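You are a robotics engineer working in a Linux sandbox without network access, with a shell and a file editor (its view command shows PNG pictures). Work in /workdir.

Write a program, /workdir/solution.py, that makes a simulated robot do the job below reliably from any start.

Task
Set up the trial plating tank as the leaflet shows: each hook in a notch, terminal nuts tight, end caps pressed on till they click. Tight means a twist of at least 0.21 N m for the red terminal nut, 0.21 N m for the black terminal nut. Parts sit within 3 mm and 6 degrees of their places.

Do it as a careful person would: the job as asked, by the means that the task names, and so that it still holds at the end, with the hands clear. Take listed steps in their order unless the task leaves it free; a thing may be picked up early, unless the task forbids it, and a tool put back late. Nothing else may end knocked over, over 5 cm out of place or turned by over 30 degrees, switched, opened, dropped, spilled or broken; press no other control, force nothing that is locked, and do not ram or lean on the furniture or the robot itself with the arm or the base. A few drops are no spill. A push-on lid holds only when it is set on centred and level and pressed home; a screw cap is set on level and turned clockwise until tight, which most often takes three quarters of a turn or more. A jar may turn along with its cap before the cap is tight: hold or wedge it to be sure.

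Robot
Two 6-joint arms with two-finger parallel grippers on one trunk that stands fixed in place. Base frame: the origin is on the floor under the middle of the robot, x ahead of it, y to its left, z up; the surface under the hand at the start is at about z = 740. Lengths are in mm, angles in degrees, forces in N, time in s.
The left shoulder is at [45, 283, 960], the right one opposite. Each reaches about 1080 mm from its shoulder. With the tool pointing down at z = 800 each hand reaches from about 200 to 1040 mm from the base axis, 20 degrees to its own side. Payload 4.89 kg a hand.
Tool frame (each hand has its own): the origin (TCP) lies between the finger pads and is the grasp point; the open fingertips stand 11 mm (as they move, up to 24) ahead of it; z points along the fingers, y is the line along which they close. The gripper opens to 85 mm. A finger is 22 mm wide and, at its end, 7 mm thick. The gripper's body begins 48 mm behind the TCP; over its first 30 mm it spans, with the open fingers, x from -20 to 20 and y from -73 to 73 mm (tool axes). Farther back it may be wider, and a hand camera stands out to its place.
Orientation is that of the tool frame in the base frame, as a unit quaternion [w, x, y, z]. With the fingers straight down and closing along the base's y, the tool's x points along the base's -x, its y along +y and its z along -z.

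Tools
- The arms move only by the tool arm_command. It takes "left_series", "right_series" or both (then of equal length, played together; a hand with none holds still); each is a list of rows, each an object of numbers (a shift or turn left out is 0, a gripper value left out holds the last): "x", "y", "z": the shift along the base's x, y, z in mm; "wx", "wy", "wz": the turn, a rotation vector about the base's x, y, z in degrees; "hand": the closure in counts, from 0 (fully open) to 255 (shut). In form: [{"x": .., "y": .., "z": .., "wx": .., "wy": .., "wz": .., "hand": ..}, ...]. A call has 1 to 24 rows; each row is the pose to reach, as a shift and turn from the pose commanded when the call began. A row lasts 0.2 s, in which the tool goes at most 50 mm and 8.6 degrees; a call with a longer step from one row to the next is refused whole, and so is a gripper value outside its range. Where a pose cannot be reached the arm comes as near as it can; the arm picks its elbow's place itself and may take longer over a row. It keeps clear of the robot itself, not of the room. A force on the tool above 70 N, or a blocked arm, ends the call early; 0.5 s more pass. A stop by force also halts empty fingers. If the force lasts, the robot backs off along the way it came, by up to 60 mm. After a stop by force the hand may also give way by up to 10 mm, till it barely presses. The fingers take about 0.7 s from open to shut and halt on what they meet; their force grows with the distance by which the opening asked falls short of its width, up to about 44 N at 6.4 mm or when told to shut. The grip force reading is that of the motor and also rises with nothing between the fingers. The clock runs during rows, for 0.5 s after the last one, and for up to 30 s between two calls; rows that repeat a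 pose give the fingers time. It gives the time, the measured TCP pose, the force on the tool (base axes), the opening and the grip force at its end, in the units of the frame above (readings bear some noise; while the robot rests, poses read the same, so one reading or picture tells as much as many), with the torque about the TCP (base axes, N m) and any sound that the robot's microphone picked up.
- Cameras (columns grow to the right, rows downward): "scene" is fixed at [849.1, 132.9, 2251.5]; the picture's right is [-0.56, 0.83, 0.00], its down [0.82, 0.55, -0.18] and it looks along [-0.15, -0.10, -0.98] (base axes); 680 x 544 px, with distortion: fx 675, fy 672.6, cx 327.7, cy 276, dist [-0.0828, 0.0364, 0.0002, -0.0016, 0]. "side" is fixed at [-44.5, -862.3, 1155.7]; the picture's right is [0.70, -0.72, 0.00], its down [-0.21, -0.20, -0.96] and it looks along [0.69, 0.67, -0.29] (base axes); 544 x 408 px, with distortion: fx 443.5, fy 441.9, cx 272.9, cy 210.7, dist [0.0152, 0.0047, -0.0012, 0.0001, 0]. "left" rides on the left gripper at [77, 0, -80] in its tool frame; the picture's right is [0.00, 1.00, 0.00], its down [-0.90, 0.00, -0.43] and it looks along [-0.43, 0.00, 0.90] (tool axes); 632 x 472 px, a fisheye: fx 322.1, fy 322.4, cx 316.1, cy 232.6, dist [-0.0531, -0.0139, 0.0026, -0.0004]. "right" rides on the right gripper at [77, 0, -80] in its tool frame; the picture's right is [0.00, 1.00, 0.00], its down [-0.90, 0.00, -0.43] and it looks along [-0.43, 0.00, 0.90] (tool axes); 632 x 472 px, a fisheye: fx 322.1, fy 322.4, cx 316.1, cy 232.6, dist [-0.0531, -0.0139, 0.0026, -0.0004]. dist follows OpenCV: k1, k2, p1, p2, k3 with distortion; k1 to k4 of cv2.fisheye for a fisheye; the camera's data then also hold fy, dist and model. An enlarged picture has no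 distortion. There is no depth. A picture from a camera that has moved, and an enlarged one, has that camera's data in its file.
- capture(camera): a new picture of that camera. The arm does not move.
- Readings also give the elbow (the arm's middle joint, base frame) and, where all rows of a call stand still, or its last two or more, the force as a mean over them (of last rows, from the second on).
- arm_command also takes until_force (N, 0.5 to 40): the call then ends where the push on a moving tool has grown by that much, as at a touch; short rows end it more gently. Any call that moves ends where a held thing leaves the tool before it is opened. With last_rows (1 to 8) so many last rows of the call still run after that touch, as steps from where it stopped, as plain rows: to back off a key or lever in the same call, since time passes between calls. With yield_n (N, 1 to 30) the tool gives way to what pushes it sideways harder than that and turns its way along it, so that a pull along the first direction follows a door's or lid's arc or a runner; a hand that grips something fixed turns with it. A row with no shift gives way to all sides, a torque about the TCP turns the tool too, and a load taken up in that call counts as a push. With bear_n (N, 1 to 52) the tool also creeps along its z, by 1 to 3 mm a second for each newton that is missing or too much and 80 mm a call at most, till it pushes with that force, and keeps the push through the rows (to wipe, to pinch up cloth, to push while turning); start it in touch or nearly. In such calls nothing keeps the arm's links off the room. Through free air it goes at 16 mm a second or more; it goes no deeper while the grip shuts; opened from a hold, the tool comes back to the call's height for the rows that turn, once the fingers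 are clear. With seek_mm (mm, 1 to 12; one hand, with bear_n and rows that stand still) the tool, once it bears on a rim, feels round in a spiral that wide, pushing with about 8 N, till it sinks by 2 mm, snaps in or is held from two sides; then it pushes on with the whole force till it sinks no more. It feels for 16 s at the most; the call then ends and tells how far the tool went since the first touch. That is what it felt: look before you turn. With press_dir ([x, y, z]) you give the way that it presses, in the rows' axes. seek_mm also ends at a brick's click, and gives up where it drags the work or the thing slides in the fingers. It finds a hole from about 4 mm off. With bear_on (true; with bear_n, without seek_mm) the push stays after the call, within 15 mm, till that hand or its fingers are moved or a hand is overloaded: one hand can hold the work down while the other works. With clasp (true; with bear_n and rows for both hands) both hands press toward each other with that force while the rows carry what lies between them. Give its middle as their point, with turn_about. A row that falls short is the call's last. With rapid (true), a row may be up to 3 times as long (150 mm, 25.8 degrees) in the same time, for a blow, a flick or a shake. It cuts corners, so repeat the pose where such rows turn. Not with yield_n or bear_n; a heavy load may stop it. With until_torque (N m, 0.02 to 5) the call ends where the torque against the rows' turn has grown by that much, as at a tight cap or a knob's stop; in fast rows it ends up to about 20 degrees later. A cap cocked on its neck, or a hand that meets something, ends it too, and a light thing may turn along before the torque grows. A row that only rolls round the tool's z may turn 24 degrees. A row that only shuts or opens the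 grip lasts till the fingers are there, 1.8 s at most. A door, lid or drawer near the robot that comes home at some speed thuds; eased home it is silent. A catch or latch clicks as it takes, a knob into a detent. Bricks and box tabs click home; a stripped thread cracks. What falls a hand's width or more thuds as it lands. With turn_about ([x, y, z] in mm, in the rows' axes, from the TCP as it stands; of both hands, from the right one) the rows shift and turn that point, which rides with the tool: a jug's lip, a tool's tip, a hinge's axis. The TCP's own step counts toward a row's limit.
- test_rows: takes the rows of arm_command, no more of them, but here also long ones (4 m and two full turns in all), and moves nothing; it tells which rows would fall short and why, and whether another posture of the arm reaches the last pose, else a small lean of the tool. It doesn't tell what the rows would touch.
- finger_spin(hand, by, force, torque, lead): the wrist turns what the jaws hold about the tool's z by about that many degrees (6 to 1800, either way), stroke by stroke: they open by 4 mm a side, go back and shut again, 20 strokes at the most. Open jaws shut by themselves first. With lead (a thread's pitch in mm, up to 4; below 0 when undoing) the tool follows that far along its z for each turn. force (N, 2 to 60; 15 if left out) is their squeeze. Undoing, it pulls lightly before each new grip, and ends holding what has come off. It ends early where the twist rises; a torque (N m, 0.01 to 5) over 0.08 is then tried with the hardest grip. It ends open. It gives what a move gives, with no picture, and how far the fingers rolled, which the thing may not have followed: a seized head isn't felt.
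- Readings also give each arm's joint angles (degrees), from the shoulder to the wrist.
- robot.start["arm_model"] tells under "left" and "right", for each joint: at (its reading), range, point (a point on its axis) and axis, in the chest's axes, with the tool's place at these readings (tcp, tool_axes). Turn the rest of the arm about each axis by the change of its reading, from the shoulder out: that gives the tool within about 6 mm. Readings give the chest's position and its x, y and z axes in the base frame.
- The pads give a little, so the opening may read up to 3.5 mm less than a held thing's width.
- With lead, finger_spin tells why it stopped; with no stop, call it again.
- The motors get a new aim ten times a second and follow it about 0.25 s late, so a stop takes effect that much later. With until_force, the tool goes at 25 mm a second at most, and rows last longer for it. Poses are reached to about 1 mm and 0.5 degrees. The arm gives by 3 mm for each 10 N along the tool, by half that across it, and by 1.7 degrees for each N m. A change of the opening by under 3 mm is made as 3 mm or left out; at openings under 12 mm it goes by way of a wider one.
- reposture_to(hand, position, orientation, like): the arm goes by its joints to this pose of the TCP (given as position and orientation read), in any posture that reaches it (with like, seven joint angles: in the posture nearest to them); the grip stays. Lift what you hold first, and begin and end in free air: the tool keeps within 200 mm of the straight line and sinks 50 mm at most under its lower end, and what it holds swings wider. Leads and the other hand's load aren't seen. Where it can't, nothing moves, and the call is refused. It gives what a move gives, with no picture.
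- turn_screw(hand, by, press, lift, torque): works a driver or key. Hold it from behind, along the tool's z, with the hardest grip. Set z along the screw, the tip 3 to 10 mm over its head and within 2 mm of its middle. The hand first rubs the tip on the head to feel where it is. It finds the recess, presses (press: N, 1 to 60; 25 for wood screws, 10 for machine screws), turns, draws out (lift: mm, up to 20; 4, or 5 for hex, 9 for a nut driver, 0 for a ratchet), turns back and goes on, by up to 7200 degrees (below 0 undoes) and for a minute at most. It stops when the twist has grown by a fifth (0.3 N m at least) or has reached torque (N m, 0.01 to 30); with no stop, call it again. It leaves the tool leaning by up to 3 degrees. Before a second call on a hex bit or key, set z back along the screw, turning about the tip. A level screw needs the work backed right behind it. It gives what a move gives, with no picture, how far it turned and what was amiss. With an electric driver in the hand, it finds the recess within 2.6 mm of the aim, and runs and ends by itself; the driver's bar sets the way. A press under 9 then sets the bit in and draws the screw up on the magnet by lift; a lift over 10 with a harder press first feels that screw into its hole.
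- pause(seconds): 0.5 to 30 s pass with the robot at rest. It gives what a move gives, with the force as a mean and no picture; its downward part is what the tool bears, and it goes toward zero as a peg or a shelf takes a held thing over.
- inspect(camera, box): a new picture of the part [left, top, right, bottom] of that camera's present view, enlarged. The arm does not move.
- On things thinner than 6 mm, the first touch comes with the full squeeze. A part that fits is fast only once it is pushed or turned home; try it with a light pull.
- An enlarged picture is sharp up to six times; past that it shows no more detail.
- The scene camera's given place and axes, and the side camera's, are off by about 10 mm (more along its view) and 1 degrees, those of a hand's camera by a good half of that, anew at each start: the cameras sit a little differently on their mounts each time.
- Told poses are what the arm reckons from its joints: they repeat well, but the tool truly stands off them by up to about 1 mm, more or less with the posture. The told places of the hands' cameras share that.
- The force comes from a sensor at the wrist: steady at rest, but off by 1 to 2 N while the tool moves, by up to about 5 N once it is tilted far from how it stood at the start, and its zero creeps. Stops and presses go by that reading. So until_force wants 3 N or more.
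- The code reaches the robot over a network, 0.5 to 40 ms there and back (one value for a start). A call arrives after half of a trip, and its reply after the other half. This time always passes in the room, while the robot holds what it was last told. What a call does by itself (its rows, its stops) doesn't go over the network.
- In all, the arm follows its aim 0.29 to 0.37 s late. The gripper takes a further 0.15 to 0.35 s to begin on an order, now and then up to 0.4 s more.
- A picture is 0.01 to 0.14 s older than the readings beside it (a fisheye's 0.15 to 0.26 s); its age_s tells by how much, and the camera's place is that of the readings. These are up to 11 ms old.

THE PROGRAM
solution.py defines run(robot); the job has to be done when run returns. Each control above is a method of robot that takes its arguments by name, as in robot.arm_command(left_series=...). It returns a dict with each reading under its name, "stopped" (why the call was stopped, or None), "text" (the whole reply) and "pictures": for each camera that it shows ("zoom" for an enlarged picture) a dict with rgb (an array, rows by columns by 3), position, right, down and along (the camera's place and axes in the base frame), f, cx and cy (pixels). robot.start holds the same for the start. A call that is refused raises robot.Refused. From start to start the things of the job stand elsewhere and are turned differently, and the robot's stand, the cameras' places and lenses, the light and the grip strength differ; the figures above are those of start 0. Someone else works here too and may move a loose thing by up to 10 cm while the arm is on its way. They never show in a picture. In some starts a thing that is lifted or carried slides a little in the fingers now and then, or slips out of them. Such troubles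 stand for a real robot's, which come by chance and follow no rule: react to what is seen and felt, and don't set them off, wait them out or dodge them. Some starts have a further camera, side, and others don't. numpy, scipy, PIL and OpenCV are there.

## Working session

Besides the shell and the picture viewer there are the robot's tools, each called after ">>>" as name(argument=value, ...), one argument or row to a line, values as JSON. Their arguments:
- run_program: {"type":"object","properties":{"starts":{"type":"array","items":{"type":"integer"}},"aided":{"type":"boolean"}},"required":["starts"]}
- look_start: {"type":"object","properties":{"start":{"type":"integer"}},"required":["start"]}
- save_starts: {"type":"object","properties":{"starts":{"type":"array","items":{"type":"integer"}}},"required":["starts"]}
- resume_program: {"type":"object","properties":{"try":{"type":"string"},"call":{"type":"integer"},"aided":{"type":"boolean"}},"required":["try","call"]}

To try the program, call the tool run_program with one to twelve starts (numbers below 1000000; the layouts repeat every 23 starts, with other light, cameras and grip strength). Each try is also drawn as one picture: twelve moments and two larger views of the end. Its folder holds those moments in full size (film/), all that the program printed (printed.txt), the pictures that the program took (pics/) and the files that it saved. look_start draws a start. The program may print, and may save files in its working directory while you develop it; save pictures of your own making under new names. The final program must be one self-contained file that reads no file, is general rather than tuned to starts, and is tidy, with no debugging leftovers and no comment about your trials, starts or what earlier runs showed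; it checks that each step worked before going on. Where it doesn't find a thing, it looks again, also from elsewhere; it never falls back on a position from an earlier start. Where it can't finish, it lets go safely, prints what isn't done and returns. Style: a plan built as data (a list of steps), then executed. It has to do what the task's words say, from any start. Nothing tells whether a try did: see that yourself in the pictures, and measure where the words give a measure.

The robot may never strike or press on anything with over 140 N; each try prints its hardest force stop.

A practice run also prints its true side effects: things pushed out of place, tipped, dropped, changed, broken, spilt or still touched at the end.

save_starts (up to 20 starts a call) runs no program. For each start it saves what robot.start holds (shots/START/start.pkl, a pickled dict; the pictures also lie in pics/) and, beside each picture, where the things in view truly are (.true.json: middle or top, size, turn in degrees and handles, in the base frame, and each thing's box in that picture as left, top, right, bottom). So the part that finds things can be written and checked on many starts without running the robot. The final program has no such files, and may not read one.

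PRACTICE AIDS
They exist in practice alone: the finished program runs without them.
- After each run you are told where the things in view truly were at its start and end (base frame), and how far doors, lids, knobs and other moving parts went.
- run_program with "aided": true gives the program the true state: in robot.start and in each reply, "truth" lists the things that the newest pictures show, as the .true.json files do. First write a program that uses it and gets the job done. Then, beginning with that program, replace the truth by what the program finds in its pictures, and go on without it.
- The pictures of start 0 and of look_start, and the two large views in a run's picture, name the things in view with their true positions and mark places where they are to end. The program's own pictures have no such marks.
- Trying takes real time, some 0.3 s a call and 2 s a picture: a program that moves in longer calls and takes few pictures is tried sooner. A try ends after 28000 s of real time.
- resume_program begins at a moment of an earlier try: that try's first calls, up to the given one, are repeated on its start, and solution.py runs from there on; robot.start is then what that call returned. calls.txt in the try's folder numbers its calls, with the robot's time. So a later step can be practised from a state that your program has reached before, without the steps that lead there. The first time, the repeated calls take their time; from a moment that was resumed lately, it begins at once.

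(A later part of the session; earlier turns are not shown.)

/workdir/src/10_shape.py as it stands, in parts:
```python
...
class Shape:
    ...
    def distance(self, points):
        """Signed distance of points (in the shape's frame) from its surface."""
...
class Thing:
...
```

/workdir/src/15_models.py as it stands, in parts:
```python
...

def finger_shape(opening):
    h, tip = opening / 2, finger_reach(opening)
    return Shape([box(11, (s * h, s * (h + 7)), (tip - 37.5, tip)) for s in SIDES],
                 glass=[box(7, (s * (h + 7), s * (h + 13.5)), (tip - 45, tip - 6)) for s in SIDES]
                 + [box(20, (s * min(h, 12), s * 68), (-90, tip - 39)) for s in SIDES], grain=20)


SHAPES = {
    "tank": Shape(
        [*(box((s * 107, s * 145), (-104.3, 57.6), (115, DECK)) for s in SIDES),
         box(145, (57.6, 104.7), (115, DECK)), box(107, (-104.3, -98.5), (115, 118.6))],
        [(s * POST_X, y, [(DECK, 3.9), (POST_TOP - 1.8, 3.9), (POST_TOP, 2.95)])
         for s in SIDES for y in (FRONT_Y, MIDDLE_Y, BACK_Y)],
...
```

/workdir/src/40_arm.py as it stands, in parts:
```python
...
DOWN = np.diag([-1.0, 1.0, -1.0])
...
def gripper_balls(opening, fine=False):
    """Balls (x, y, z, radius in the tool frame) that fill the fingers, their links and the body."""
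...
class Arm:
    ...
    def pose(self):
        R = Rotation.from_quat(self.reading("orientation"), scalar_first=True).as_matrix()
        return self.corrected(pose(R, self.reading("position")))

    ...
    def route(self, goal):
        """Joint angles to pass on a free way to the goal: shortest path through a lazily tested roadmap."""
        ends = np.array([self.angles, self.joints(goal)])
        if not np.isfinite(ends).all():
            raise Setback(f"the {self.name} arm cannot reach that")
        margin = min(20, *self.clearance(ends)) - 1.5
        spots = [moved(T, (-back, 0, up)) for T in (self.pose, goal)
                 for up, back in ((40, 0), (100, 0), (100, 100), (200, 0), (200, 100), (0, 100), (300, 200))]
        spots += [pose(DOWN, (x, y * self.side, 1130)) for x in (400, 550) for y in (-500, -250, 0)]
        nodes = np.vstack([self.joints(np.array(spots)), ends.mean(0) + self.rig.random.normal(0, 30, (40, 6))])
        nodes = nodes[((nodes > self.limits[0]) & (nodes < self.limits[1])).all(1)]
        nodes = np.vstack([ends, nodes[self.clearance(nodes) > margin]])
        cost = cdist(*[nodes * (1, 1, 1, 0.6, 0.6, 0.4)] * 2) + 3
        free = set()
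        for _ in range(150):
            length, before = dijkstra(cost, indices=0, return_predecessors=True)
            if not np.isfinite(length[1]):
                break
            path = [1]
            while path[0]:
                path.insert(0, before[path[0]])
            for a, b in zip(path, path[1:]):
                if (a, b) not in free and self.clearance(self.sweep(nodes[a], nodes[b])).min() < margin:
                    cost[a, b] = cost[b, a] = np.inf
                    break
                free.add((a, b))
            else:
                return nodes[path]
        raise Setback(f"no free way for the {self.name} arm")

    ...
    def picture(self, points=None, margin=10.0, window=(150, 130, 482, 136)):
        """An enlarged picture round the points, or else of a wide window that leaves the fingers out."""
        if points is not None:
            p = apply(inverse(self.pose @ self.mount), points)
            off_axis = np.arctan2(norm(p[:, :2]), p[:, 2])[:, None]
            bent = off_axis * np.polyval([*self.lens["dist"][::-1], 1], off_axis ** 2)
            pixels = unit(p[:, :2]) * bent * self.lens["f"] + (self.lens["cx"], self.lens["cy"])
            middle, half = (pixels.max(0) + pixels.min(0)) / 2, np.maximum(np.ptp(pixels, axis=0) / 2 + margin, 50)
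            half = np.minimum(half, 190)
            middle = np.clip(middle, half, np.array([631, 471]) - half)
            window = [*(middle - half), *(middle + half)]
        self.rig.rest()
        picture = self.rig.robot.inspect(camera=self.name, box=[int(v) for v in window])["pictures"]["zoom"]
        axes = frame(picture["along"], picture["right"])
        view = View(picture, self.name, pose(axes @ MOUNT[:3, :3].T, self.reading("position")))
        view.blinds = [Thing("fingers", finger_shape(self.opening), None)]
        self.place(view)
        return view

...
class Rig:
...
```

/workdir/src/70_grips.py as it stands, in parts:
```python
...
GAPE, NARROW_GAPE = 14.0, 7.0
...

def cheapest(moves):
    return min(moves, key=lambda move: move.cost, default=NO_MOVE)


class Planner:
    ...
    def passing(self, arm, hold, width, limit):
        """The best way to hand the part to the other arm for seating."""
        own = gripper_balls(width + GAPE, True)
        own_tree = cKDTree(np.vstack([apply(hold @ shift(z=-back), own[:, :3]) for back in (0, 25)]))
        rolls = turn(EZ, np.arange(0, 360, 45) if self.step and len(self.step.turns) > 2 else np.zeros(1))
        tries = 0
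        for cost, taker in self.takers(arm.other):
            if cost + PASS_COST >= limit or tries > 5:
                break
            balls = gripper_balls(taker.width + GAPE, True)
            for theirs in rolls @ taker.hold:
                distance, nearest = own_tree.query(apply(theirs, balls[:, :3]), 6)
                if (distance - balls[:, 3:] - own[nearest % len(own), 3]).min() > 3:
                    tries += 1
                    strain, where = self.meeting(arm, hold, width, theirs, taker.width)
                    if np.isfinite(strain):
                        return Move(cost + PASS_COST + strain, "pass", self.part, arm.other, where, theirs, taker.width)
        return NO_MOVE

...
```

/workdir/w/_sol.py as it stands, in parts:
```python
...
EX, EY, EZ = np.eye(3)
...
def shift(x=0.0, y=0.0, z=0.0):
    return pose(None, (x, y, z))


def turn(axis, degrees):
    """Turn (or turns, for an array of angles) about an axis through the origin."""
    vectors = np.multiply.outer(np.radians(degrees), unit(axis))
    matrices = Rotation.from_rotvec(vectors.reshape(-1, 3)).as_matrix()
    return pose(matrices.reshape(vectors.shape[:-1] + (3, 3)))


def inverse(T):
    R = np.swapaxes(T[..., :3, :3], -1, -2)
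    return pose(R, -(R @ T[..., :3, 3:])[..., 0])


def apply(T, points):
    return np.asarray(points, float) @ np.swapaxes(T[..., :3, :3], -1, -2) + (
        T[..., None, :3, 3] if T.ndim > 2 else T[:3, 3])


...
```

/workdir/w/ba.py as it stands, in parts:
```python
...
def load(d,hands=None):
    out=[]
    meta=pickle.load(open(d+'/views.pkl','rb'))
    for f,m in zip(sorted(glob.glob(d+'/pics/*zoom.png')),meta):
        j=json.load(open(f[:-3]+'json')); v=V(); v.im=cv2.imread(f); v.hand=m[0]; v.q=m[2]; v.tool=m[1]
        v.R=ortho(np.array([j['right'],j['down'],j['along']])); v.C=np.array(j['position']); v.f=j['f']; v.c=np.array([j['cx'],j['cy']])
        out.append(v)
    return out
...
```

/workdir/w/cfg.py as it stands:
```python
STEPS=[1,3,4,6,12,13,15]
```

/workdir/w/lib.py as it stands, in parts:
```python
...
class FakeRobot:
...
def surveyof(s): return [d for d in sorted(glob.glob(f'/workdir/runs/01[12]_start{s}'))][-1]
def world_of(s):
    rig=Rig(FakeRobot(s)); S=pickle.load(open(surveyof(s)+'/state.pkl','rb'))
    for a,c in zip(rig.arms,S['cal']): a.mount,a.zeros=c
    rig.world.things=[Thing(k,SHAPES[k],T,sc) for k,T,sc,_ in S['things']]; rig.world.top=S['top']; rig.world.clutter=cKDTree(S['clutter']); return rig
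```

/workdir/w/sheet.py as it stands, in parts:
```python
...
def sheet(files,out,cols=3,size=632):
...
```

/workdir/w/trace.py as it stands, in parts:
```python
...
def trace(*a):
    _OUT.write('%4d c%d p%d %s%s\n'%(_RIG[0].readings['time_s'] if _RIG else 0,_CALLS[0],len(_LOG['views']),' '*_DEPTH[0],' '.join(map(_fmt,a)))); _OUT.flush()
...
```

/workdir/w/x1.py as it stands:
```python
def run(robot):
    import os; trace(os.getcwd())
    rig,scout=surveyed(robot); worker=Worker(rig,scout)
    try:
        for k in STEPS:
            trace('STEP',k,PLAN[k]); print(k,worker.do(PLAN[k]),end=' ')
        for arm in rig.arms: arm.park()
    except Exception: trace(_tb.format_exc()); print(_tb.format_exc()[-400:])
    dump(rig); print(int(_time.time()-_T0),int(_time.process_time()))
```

>>> run_program(
  starts=[1],
)

```text
start 1: the program ran to its end; ended at 486 s after 208 calls; force stops 0; side effects: pt panel is still touched; picture: runs/014_start1/film.png
truly, at the start (base frame, mm): trial tank middle [621.0, -178.0, 811.0], turned -93.0 degrees; anode bar middle [661.0, 22.0, 761.0], turned 8.0 degrees; nickel anode middle [768.0, -178.0, 745.0], turned -11.0 degrees; nickel anode middle [507.0, -483.0, 745.0], turned 153.0 degrees; cathode bar middle [649.0, 105.0, 761.0], turned 8.0 degrees; brass test panel middle [467.0, -106.0, 761.0], turned -99.0 degrees; brass test panel middle [745.0, -472.0, 750.0], turned -129.0 degrees; brass test panel middle [522.0, -407.0, 752.0], turned 78.0 degrees; anode bar middle [655.0, 64.0, 761.0], turned 8.0 degrees; nickel anode middle [764.0, -362.0, 779.0], turned -93.0 degrees; nickel anode middle [699.0, -401.0, 750.0], turned -100.0 degrees; immersion heater middle [624.0, 236.0, 820.0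], turned -80.0 degrees; stem thermometer middle [716.0, 343.0, 762.0], turned -50.0 degrees; air pipe middle [567.0, 226.0, 817.0], turned -80.0 degrees; red terminal nut middle [442.0, -287.0, 751.0], turned 117.0 degrees; end cap middle [397.0, -133.0, 749.0], turned -99.0 degrees
truly, at the end (base frame, mm): trial tank middle [621.0, -178.0, 811.0], turned -93.0 degrees; anode bar middle [661.0, 22.0, 761.0], turned 8.0 degrees; nickel anode middle [768.0, -178.0, 745.0], turned -11.0 degrees; nickel anode middle [505.0, -487.0, 745.0], turned 153.0 degrees; cathode bar middle [597.0, -178.0, 870.0], turned 87.0 degrees; brass test panel middle [600.0, -101.0, 832.0], turned -92.0 degrees; brass test panel middle [745.0, -472.0, 750.0], turned -129.0 degrees; brass test panel middle [396.0, 152.0, 905.0], turned -130.0 degrees; anode bar middle [546.0, -175.0, 870.0], turned 87.0 degrees; nickel anode middle [764.0, -362.0, 779.0], turned -93.0 degrees; nickel anode middle [699.0, -401.0, 750.0], turned -100.0 degrees; immersion heater middle [624.0, 236.0, 820.0], turned -80.0 degrees; stem thermometer middle [700.0, -182.0, 822.0], turned 28.0 degrees; air pipe middle [567.0, 226.0, 817.0], turned -80.0 degrees; red terminal nut middle [541.0, -300.0, 884.0], turned 144.0 degrees; end cap middle [397.0, -133.0, 749.0], turned -99.0 degrees
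1 True 3 True 4 True 6 True 12 True 13 False 15 False Traceback (most recent call last):
  File "solution.py", line 2182, in run
    for arm in rig.arms: arm.park()
                         ~~~~~~~~^^
  File "solution.py", line 784, in park
    path = self.route(self.home)
  File "solution.py", line 762, in route
    raise Setback(f"no free way for the {self.name} arm")
<run_path>.Setback: no free way for the right arm

229 16
```

```bash
cd /workdir && grep -v note runs/014_start1/trace.txt | cut -c1-260 | sed -e 's/stopped in row \([0-9]*\) (.* hand): the force on the tool c[a-z ]*/touch@\1 /' | awk '/STEP 3 /{p=1} /STEP 6 /{p=0} !p'
```

```text
   0 c0 p0 /workdir/runs/014_start1
   0 c0 p0 STEP 1 thermometer in its hole
   0 c0 p0 > pick pick thermometer l c5.0 w6 tip[0, 7, -32] rel75 tilt22 at[753, 361, 758] thermometer in its hole
   6 c4 p1  sight 0.58 [-0.07, 0.33, -0.01] [0.34 0.08]
  12 c9 p1  feel None [-0.27, 0.08, -0.32] [0.7, -0.1, -0.2]
  13 c10 p1  closed 6.00 5.90 [0.8, -0.2, 0.2] 27.0
  17 c11 p1  feel None [0.61, 0.21, 0.38] [0.5, -0.2, -1.1]
  18 c13 p2  gauge 0.50 [3.99, 0.16, 4.42] [0.2, -36.04, -0.44] 6.00
  18 c13 p2 > hand_over pass thermometer r c3.8 w32 tip[0, -1, 5] rel15 tilt27 at[399, -159, 951] thermometer in its hole
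  31 c20 p4  gauge 0.64 [-5.53, 0.01, -1.1] [-0.31, 36.12, 0.44] 6.00
  38 c25 p4  feel None [-0.75, 0.06, -0.33] [-0.2, 4.6, -2.5]
  40 c26 p4  closed 31.60 32.00 [-2.0, 4.1, -1.8] 28.6
  45 c28 p4  feel None [-0.36, 0.06, 0.11] [1.1, -0.6, -0.8]
  51 c31 p5  gauge 0.69 [-0.73, -0.17, 1.24] [0.07, 0.15, 0.02] 31.60
  51 c31 p5 > seat seat thermometer r c0.1 w32 tip[0, 0, 6] rel15 tilt15 at[700, -181, 863] thermometer in its hole
  57 c34 p6  gauge 0.65 [0.14, -0.03, -0.11] [-0.0, -0.06, 0.01] 31.60
  57 c34 p6  tank 0.69 [-0.14, -0.12, 0.0] [0.18 0.00]
  63 c39 p6  feel None [0.05, -0.29, 0.48] [-1.0, -0.1, -0.4]
  67 c40 p6  feel None [-0.82, -0.09, 0.27] [2.6, 1.4, -1.4]
  69 c41 p6  feel None [-0.62, 0.11, -1.83] [5.0, 1.7, 1.4]
  69 c41 p6  height [-0.26, -0.75, -0.14]
  74 c43 p6  feel None [1.35, -0.12, 2.15] [-1.0, 0.1, -0.5]
  75 c45 p7  check 0.61 [-0.29, -0.54, -0.95] [0.27, -0.14, -0.0]
 151 c97 p15 STEP 6 front red nut
 151 c97 p15 > pick pick red nut r c0.7 w27 tip[0, 0, 10] rel0 tilt1 at[443, -287, 739] front red nut
 159 c101 p16  sight 0.51 [0.05, -0.13, 0.1] [0.17 0.02]
 165 c106 p16  feel None [-0.02, -0.1, -0.19] [-0.7, 0.6, 0.1]
 166 c107 p16  closed 28.10 27.20 [-0.7, 0.8, 0.1] 28.9
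 170 c108 p16  feel None [0.38, -0.2, 0.71] [-0.5, 0.3, -0.1]
 171 c110 p17  gauge 0.49 [-0.44, 0.02, -1.57] [-0.06, 3.08, 0.0] 28.10
 171 c110 p17 > seat seat red nut r c0.0 w27 tip[1, 0, 8] rel3 tilt3 at[542, -300, 873] front red nut
 175 c113 p18  gauge 0.44 [0.03, -0.08, 0.23] [-0.04, -0.63, -0.0] 28.10
 175 c113 p18  tank 0.71 [-0.13, 0.55, -0.0] [0.56 0.01]
 180 c118 p18  feel touch@5 [0.34, 0.42, -10.26] [-0.7, 0.0, 0.2]
 180 c118 p18  height [-0.74, -0.01, 8.26]
 246 c119 p18  {'stopped': None, 'time_s': 246.2, 'fingers rolled': 1050.0, 'strokes': 7}
 246 c119 p18  height [0.77, -0.19, 5.64] [-0.03, -0.11, 0.0]
 309 c120 p18  {'stopped': None, 'time_s': 309.5, 'fingers rolled': 950.0, 'strokes': 6}
 309 c120 p18  height [0.22, -0.4, 2.26] [-0.02, -0.1, -0.01]
 343 c121 p18  STOPPED finger_spin the twist at the wrist rose to the torque asked for
 343 c121 p18  {'stopped': 'the twist at the wrist rose to the torque asked for', 'time_s': 343.0, 'fingers rolled': 182.0, 'strokes': 4}
 343 c121 p18  height [-0.47, 0.05, 1.36] [-0.02, -0.06, -0.01]
 347 c123 p18  feel None [0.51, 0.06, 0.24] [-0.5, 0.4, 0.1]
 348 c125 p19  check 0.50 [-0.54, 0.19, 1.0] [0.46, 0.1, -0.02]
 348 c125 p19 STEP 12 panel at -60 mm
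 348 c125 p19 > pick pick panel r c2.5 w23 tip[0, 0, 0] rel45 tilt55 at[475, -61, 752] panel at -60 mm
 356 c129 p20  sight 0.72 [-0.57, 0.3, -0.1] [0.66 0.19]
 362 c134 p20  feel None [0.37, 0.17, -0.13] [1.3, -1.8, 2.1]
 363 c135 p20  closed 23.20 23.40 [1.4, -2.0, 2.4] 29.3
 364 c136 p20  feel None [-0.1, -0.3, 0.4] [1.6, -1.8, 0.2]
 371 c138 p20  feel None [0.09, 0.07, 0.05] [0.6, -1.7, 0.7]
 372 c140 p21  gauge 0.75 [0.08, 0.06, 0.09] [0.18, -0.26, -0.32] 23.20
 372 c140 p21 > seat seat panel r c0.7 w23 tip[0, 0, 0] rel45 tilt45 at[600, -117, 871] panel at -60 mm
 381 c144 p22  gauge 0.62 [-1.21, 0.01, 1.99] [0.04, 1.21, -0.16] 23.20
 381 c144 p22  tank 0.67 [-0.48, 0.45, -0.02] [0.66 0.12]
 386 c146 p22  feel None [-0.71, 0.3, 0.12] [0.7, -1.7, 0.8]
 392 c151 p22  feel None [-0.7, -0.57, -0.29] [0.9, -2.2, 0.3]
 393 c152 p22  feel touch@5 [-0.1, -0.47, -8.89] [0.7, -2.6, 1.8]
 393 c152 p22  height [-0.39, 0.12, 6.97]
 398 c154 p22  feel None [-0.52, 0.5, 0.54] [0.6, -2.3, 1.6]
 399 c156 p23  check 0.45 [-0.38, 0.29, 0.9] [1.08, -0.14, -1.11]
 399 c156 p23 STEP 13 panel at 0 mm
 399 c156 p23 > pick pick panel r c3.7 w20 tip[0, 10, -14] rel90 tilt1 at[478, -397, 751] panel at 0 mm
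 406 c160 p24  sight 0.73 [0.37, -0.29, -0.26] [0.54 0.37]
 412 c165 p24  feel None [0.45, 0.18, 0.55] [-0.6, 0.0, 0.6]
 413 c166 p24  closed 20.00 20.00 [-0.9, 0.2, 0.4] 29.1
 417 c167 p24  feel None [0.38, -0.09, 0.21] [-0.4, 0.1, -1.4]
 418 c169 p25  gauge 0.60 [-0.08, 0.03, -0.75] [0.21, 0.08, 0.0] 20.00
 418 c169 p25 > hand_over pass panel l c3.1 w23 tip[0, 0, -10] rel0 tilt45 at[384, -122, 942] panel at 0 mm
 430 c175 p27  gauge 0.64 [0.76, -0.05, -0.83] [0.05, 0.24, -0.17] 20.00
 436 c180 p27  feel touch@10 [1.44, -1.67, -3.15] [-0.9, 0.1, 0.6]
 436 c180 p27 ! hand_over the fingers were stopped on their way to the panel
 436 c180 p27 SETBACK the fingers were stopped on their way to the panel
 436 c180 p27 > recover
 436 c180 p27 > hand_over pass panel l c3.1 w23 tip[0, 0, -10] rel0 tilt45 at[384, -122, 942] panel at 0 mm
 448 c187 p29  gauge 0.63 [0.11, -0.02, -0.25] [0.09, 0.12, -0.05] 20.00
 454 c192 p29  feel touch@10 [0.05, -1.51, -3.63] [-0.7, -1.1, 0.8]
 454 c192 p29 ! hand_over the fingers were stopped on their way to the panel
 454 c192 p29 SETBACK the fingers were stopped on their way to the panel
 454 c192 p29 > recover
 454 c192 p29 > hand_over pass panel l c3.1 w23 tip[0, 0, -10] rel0 tilt45 at[425, 129, 942] panel at 0 mm
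 474 c200 p31  gauge 0.65 [0.22, -0.15, -0.01] [-0.22, -0.15, 0.12] 20.00
 480 c205 p31  feel None [-1.29, 1.29, -1.5] [2.5, -3.1, 5.3]
 481 c206 p31  closed 23.20 23.40 [3.5, -5.2, 6.4] 28.6
 486 c208 p31  feel None [-1.12, 1.28, 2.09] [-0.1, -1.0, 0.3]
 486 c208 p31 ! hand_over no free way for the right arm
 486 c208 p31 SETBACK no free way for the right arm
 486 c208 p31 > recover
 486 c208 p31 > seat seat panel l c0.0 w23 tip[0, 0, -11] rel0 tilt0 at[597, -176, 871] panel at 0 mm
 486 c208 p31 ! seat no free way for the right arm
 486 c208 p31 SETBACK no free way for the right arm
 486 c208 p31 > recover
 486 c208 p31 > seat seat panel l c0.0 w23 tip[0, 0, -11] rel0 tilt0 at[597, -176, 871] panel at 0 mm
 486 c208 p31 ! seat no free way for the right arm
 486 c208 p31 SETBACK no free way for the right arm
 486 c208 p31 > recover
 486 c208 p31 > seat seat panel l c0.0 w23 tip[0, 0, -11] rel0 tilt0 at[597, -176, 871] panel at 0 mm
 486 c208 p31 ! seat no free way for the right arm
 486 c208 p31 SETBACK no free way for the right arm
 486 c208 p31 > recover
 486 c208 p31 > seat seat panel l c0.0 w23 tip[0, 0, -11] rel0 tilt0 at[597, -176, 871] panel at 0 mm
 486 c208 p31 ! seat no free way for the right arm
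 486 c208 p31 SETBACK no free way for the right arm
 486 c208 p31 > recover
 486 c208 p31 > seat seat panel l c0.0 w23 tip[0, 0, -11] rel0 tilt0 at[597, -176, 871] panel at 0 mm
 486 c208 p31 ! seat no free way for the right arm
 486 c208 p31 SETBACK no free way for the right arm
 486 c208 p31 > recover
 486 c208 p31 > seat seat panel l c0.0 w23 tip[0, 0, -11] rel0 tilt0 at[597, -176, 871] panel at 0 mm
 486 c208 p31 ! seat no free way for the right arm
 486 c208 p31 SETBACK no free way for the right arm
 486 c208 p31 > recover
 486 c208 p31 > seat seat panel l c0.0 w23 tip[0, 0, -11] rel0 tilt0 at[597, -176, 871] panel at 0 mm
 486 c208 p31 ! seat no free way for the right arm
 486 c208 p31 SETBACK no free way for the right arm
 486 c208 p31 > recover
 486 c208 p31 > seat seat panel l c0.0 w23 tip[0, 0, -11] rel0 tilt0 at[597, -176, 871] panel at 0 mm
 486 c208 p31 ! seat no free way for the right arm
 486 c208 p31 SETBACK no free way for the right arm
 486 c208 p31 > recover
 486 c208 p31 STEP 15 front anode at -40 mm
 486 c208 p31 > seat seat panel l c0.5 w23 tip[0, 0, -11] rel0 tilt0 at[549, -134, 871] front anode at -40 mm
 486 c208 p31 ! seat no free way for the right arm
 486 c208 p31 SETBACK no free way for the right arm
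 486 c208 p31 > recover
 486 c208 p31 > seat seat panel l c0.5 w23 tip[0, 0, -11] rel0 tilt0 at[549, -134, 871] front anode at -40 mm
 486 c208 p31 ! seat no free way for the right arm
 486 c208 p31 SETBACK no free way for the right arm
 486 c208 p31 > recover
 486 c208 p31 > seat seat panel l c0.5 w23 tip[0, 0, -11] rel0 tilt0 at[549, -134, 871] front anode at -40 mm
 486 c208 p31 ! seat no free way for the right arm
 486 c208 p31 SETBACK no free way for the right arm
 486 c208 p31 > recover
 486 c208 p31 > seat seat panel l c0.5 w23 tip[0, 0, -11] rel0 tilt0 at[549, -134, 871] front anode at -40 mm
 486 c208 p31 ! seat no free way for the right arm
 486 c208 p31 SETBACK no free way for the right arm
 486 c208 p31 > recover
 486 c208 p31 > seat seat panel l c0.5 w23 tip[0, 0, -11] rel0 tilt0 at[549, -134, 871] front anode at -40 mm
 486 c208 p31 ! seat no free way for the right arm
 486 c208 p31 SETBACK no free way for the right arm
 486 c208 p31 > recover
 486 c208 p31 > seat seat panel l c0.5 w23 tip[0, 0, -11] rel0 tilt0 at[549, -134, 871] front anode at -40 mm
 486 c208 p31 ! seat no free way for the right arm
 486 c208 p31 SETBACK no free way for the right arm
 486 c208 p31 > recover
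 486 c208 p31 > seat seat panel l c0.5 w23 tip[0, 0, -11] rel0 tilt0 at[549, -134, 871] front anode at -40 mm
 486 c208 p31 ! seat no free way for the right arm
 486 c208 p31 SETBACK no free way for the right arm
 486 c208 p31 > recover
 486 c208 p31 > seat seat panel l c0.5 w23 tip[0, 0, -11] rel0 tilt0 at[549, -134, 871] front anode at -40 mm
 486 c208 p31 ! seat no free way for the right arm
 486 c208 p31 SETBACK no free way for the right arm
 486 c208 p31 > recover
 486 c208 p31 > seat seat panel l c0.5 w23 tip[0, 0, -11] rel0 tilt0 at[549, -134, 871] front anode at -40 mm
 486 c208 p31 ! seat no free way for the right arm
 486 c208 p31 SETBACK no free way for the right arm
 486 c208 p31 > recover
 486 c208 p31 > seat seat panel l c0.5 w23 tip[0, 0, -11] rel0 tilt0 at[549, -134, 871] front anode at -40 mm
 486 c208 p31 ! seat no free way for the right arm
 486 c208 p31 SETBACK no free way for the right arm
 486 c208 p31 > recover
 486 c208 p31 > seat seat panel l c0.5 w23 tip[0, 0, -11] rel0 tilt0 at[549, -134, 871] front anode at -40 mm
 486 c208 p31 ! seat no free way for the right arm
 486 c208 p31 SETBACK no free way for the right arm
 486 c208 p31 > recover
 486 c208 p31 > seat seat panel l c0.5 w23 tip[0, 0, -11] rel0 tilt0 at[549, -134, 871] front anode at -40 mm
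 486 c208 p31 ! seat no free way for the right arm
 486 c208 p31 SETBACK no free way for the right arm
 486 c208 p31 > recover
 486 c208 p31 Traceback (most recent call last):
  File "solution.py", line 2182, in run
    for arm in rig.arms: arm.park()
                         ~~~~~~~~^^
  File "solution.py", line 784, in park
    path = self.route(self.home)
  File "solution.py", line 762, in route
    raise Setback(f"no free way for the {self.name} arm")
<run_path>.Setback: no free way for the right arm
```

```bash
cd /workdir && cat w/sheet.py; grep -n note runs/014_start1/trace.txt | awk '{printf "%s:%s ",$3,$NF}'; ls runs/014_start1/n*.jpg | xargs -n1 basename | tr '\n' ' '; cat > w/ns.py <<'E'
import sys,glob
from sheet import sheet
d=glob.glob('/workdir/runs/'+sys.argv[1])[0]
sheet([glob.glob(f'{d}/n{int(k):03d}_*.jpg')[0] for k in sys.argv[2:]],'/workdir/w/a.png',min(3,len(sys.argv)-2),480)
E
cat > w/tr.sh <<'E'
#!/bin/bash
# tr.sh run [from-pattern] [lines]
sed -e 's/stopped in row \([0-9]*\) (.* hand): the force on the tool c[a-z ]*/touch@\1 /' runs/$1/trace.txt | awk -v pat="$2" 'pat==""||$0~pat{p=1} p' | awk '/ note [0-9]+$/{printf " n%s",$NF; next} {printf "\n%s",$0}' | cut -c1-200 | awk '!seen[$0]++' | sed -e 's/^ *//' -e 's/ p[0-9]* / /' | head -${3:-80}
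E
chmod +x w/tr.sh
```

```text
import sys,cv2,glob,numpy as np
def sheet(files,out,cols=3,size=632):
    ims=[]
    for f in files:
        im=cv2.imread(f) if isinstance(f,str) else f
        s=size/max(im.shape[:2]); im=cv2.resize(im,None,fx=s,fy=s,interpolation=cv2.INTER_AREA if s<1 else cv2.INTER_LINEAR)
        c=np.zeros((size,size,3),np.uint8); c[:im.shape[0],:im.shape[1]]=im[:size,:size]
        if isinstance(f,str): cv2.putText(c,f.split('/')[-1][:-4],(4,16),0,0.55,(0,0,255),2)
        ims.append(c)
    while len(ims)%cols: ims.append(np.zeros_like(ims[0]))
    cv2.imwrite(out,np.vstack([np.hstack(ims[i:i+cols]) for i in range(0,len(ims),cols)]))
if __name__=='__main__':
    sheet(sys.argv[4:],sys.argv[1],int(sys.argv[2]),int(sys.argv[3]))
c13:1 c20:2 c31:3 c34:4 c34:5 c45:6 c58:7 c61:8 c61:9 c71:10 c84:11 c87:12 c87:13 c97:14 c110:15 c113:16 c113:17 c125:18 c140:19 c144:20 c144:21 c156:22 c169:23 c175:24 c187:25 c200:26 n001_c13.jpg n002_c20.jpg n003_c31.jpg n004_c34.jpg n005_c34.jpg n006_c45.jpg n007_c58.jpg n008_c61.jpg n009_c61.jpg n010_c71.jpg n011_c84.jpg n012_c87.jpg n013_c87.jpg n014_c97.jpg n015_c110.jpg n016_c113.jpg n017_c113.jpg n018_c125.jpg n019_c140.jpg n020_c144.jpg n021_c144.jpg n022_c156.jpg n023_c169.jpg n024_c175.jpg n025_c187.jpg n026_c200.jpg 
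```

```bash
cd /workdir && python3 w/ns.py 014_start1 1 2 16 20 22 24
```

```text
(no output)
```

View /workdir/w/a.png

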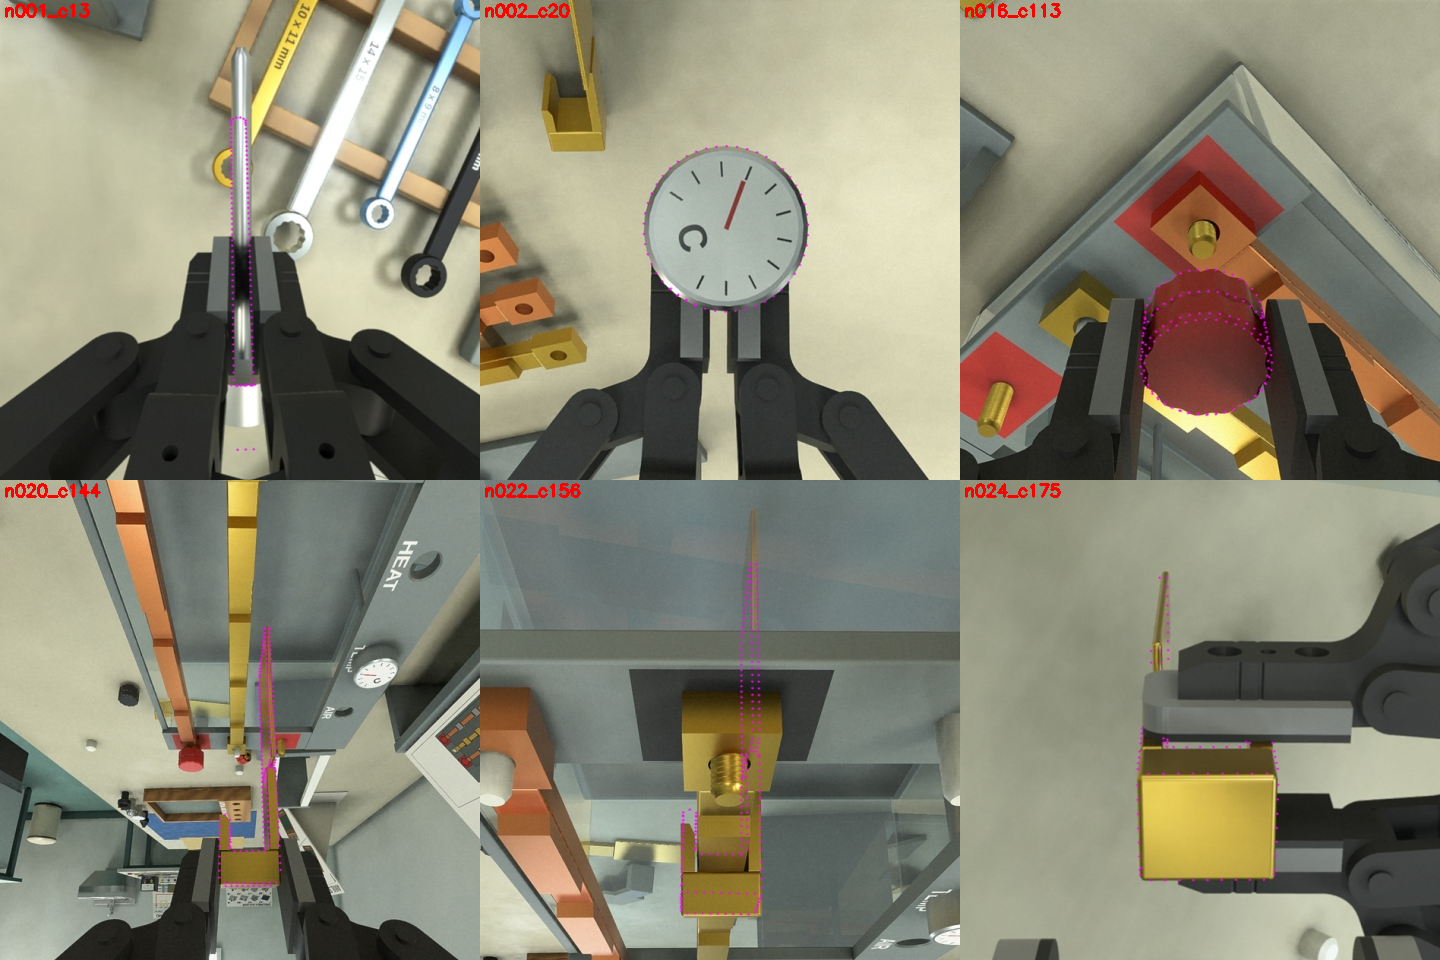

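```bash
cd /workdir && export OMP_NUM_THREADS=1 OPENBLAS_NUM_THREADS=1 && python3 - <<'E'
p='/workdir/src/70_grips.py'; s=open(p).read()
old=s[s.index("        own = gripper_balls(width + GAPE, True)"):s.index("        rolls = turn(EZ")]
s=s.replace(old,"")
old=s[s.index("            balls = gripper_balls(taker.width + GAPE, True)"):s.index("                    tries += 1")]
s=s.replace(old,'''            for theirs in rolls @ taker.hold:
                if share_well(hold, width, theirs, taker.width) and share_well(theirs, taker.width, hold, width):
''')
s=s.replace('''def cheapest(moves):''','''def share_well(hold, width, theirs, their_width):
    """Can a gripper come, shut and open at their hold while another has this hold on the same part?"""
    own, fingers, to_own = gripper_balls(width, True), finger_shape(width), inverse(hold) @ theirs
    for gape, back in ((GAPE, 0), (0, 0), (GAPE, 25)):
        balls = gripper_balls(their_width + gape, True)
        centres = apply(to_own @ shift(z=-back), balls[:, :3])
        if ((fingers.distance(centres) - balls[:, 3]).min() < 2.5
                or (cdist(centres, own[:, :3]) - balls[:, 3:] - own[:, 3]).min() < 3):
            return False
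    return True


def cheapest(moves):''')
open(p,'w').write(s)
p='/workdir/src/15_models.py'; s=open(p).read()
s=s.replace("def finger_shape(","@cache\ndef finger_shape("); open(p,'w').write(s)
p='/workdir/src/40_arm.py'; s=open(p).read()
s=s.replace('finger_shape(self.opening), None)]','finger_shape(round(self.opening)), None)]')
s=s.replace('''        spots += [pose(DOWN, (x, y * self.side, 1130))''','''        spots += [T @ shift(z=-back) for T in (self.pose, goal) for back in (50, 130)]
        spots += [pose(DOWN, (x, y * self.side, 1130))''')
open(p,'w').write(s)
p='/workdir/w/lib.py'; s=open(p).read()
s=s[:s.index("def world_of(s):")]+'''def keyof(start): return '%d_%d_%d'%(start['left_position'][0]*10,start['right_position'][1]*10,start['pictures']['scene']['position'][0]*10)
def world_of(s):
    rig=Rig(FakeRobot(s)); f=f'/workdir/cache/{keyof(rig.robot.start)}.pkl'; S=pickle.load(open(f if os.path.exists(f) else surveyof(s)+'/state.pkl','rb'))
    for a,c in zip(rig.arms,S['cal']): a.mount,a.zeros=c
    rig.world.things=[Thing(k,SHAPES[k],T,sc) for k,T,sc,_ in S['things']]; rig.world.top=S['top']; rig.world.clutter=cKDTree(S['clutter']); return rig
'''
open(p,'w').write(s)
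E
echo "STEPS=[]" > w/cfg.py; python3 w/mk.py w/trace.py w/x1.py w/cfg.py
```

```text
2197 lines
```

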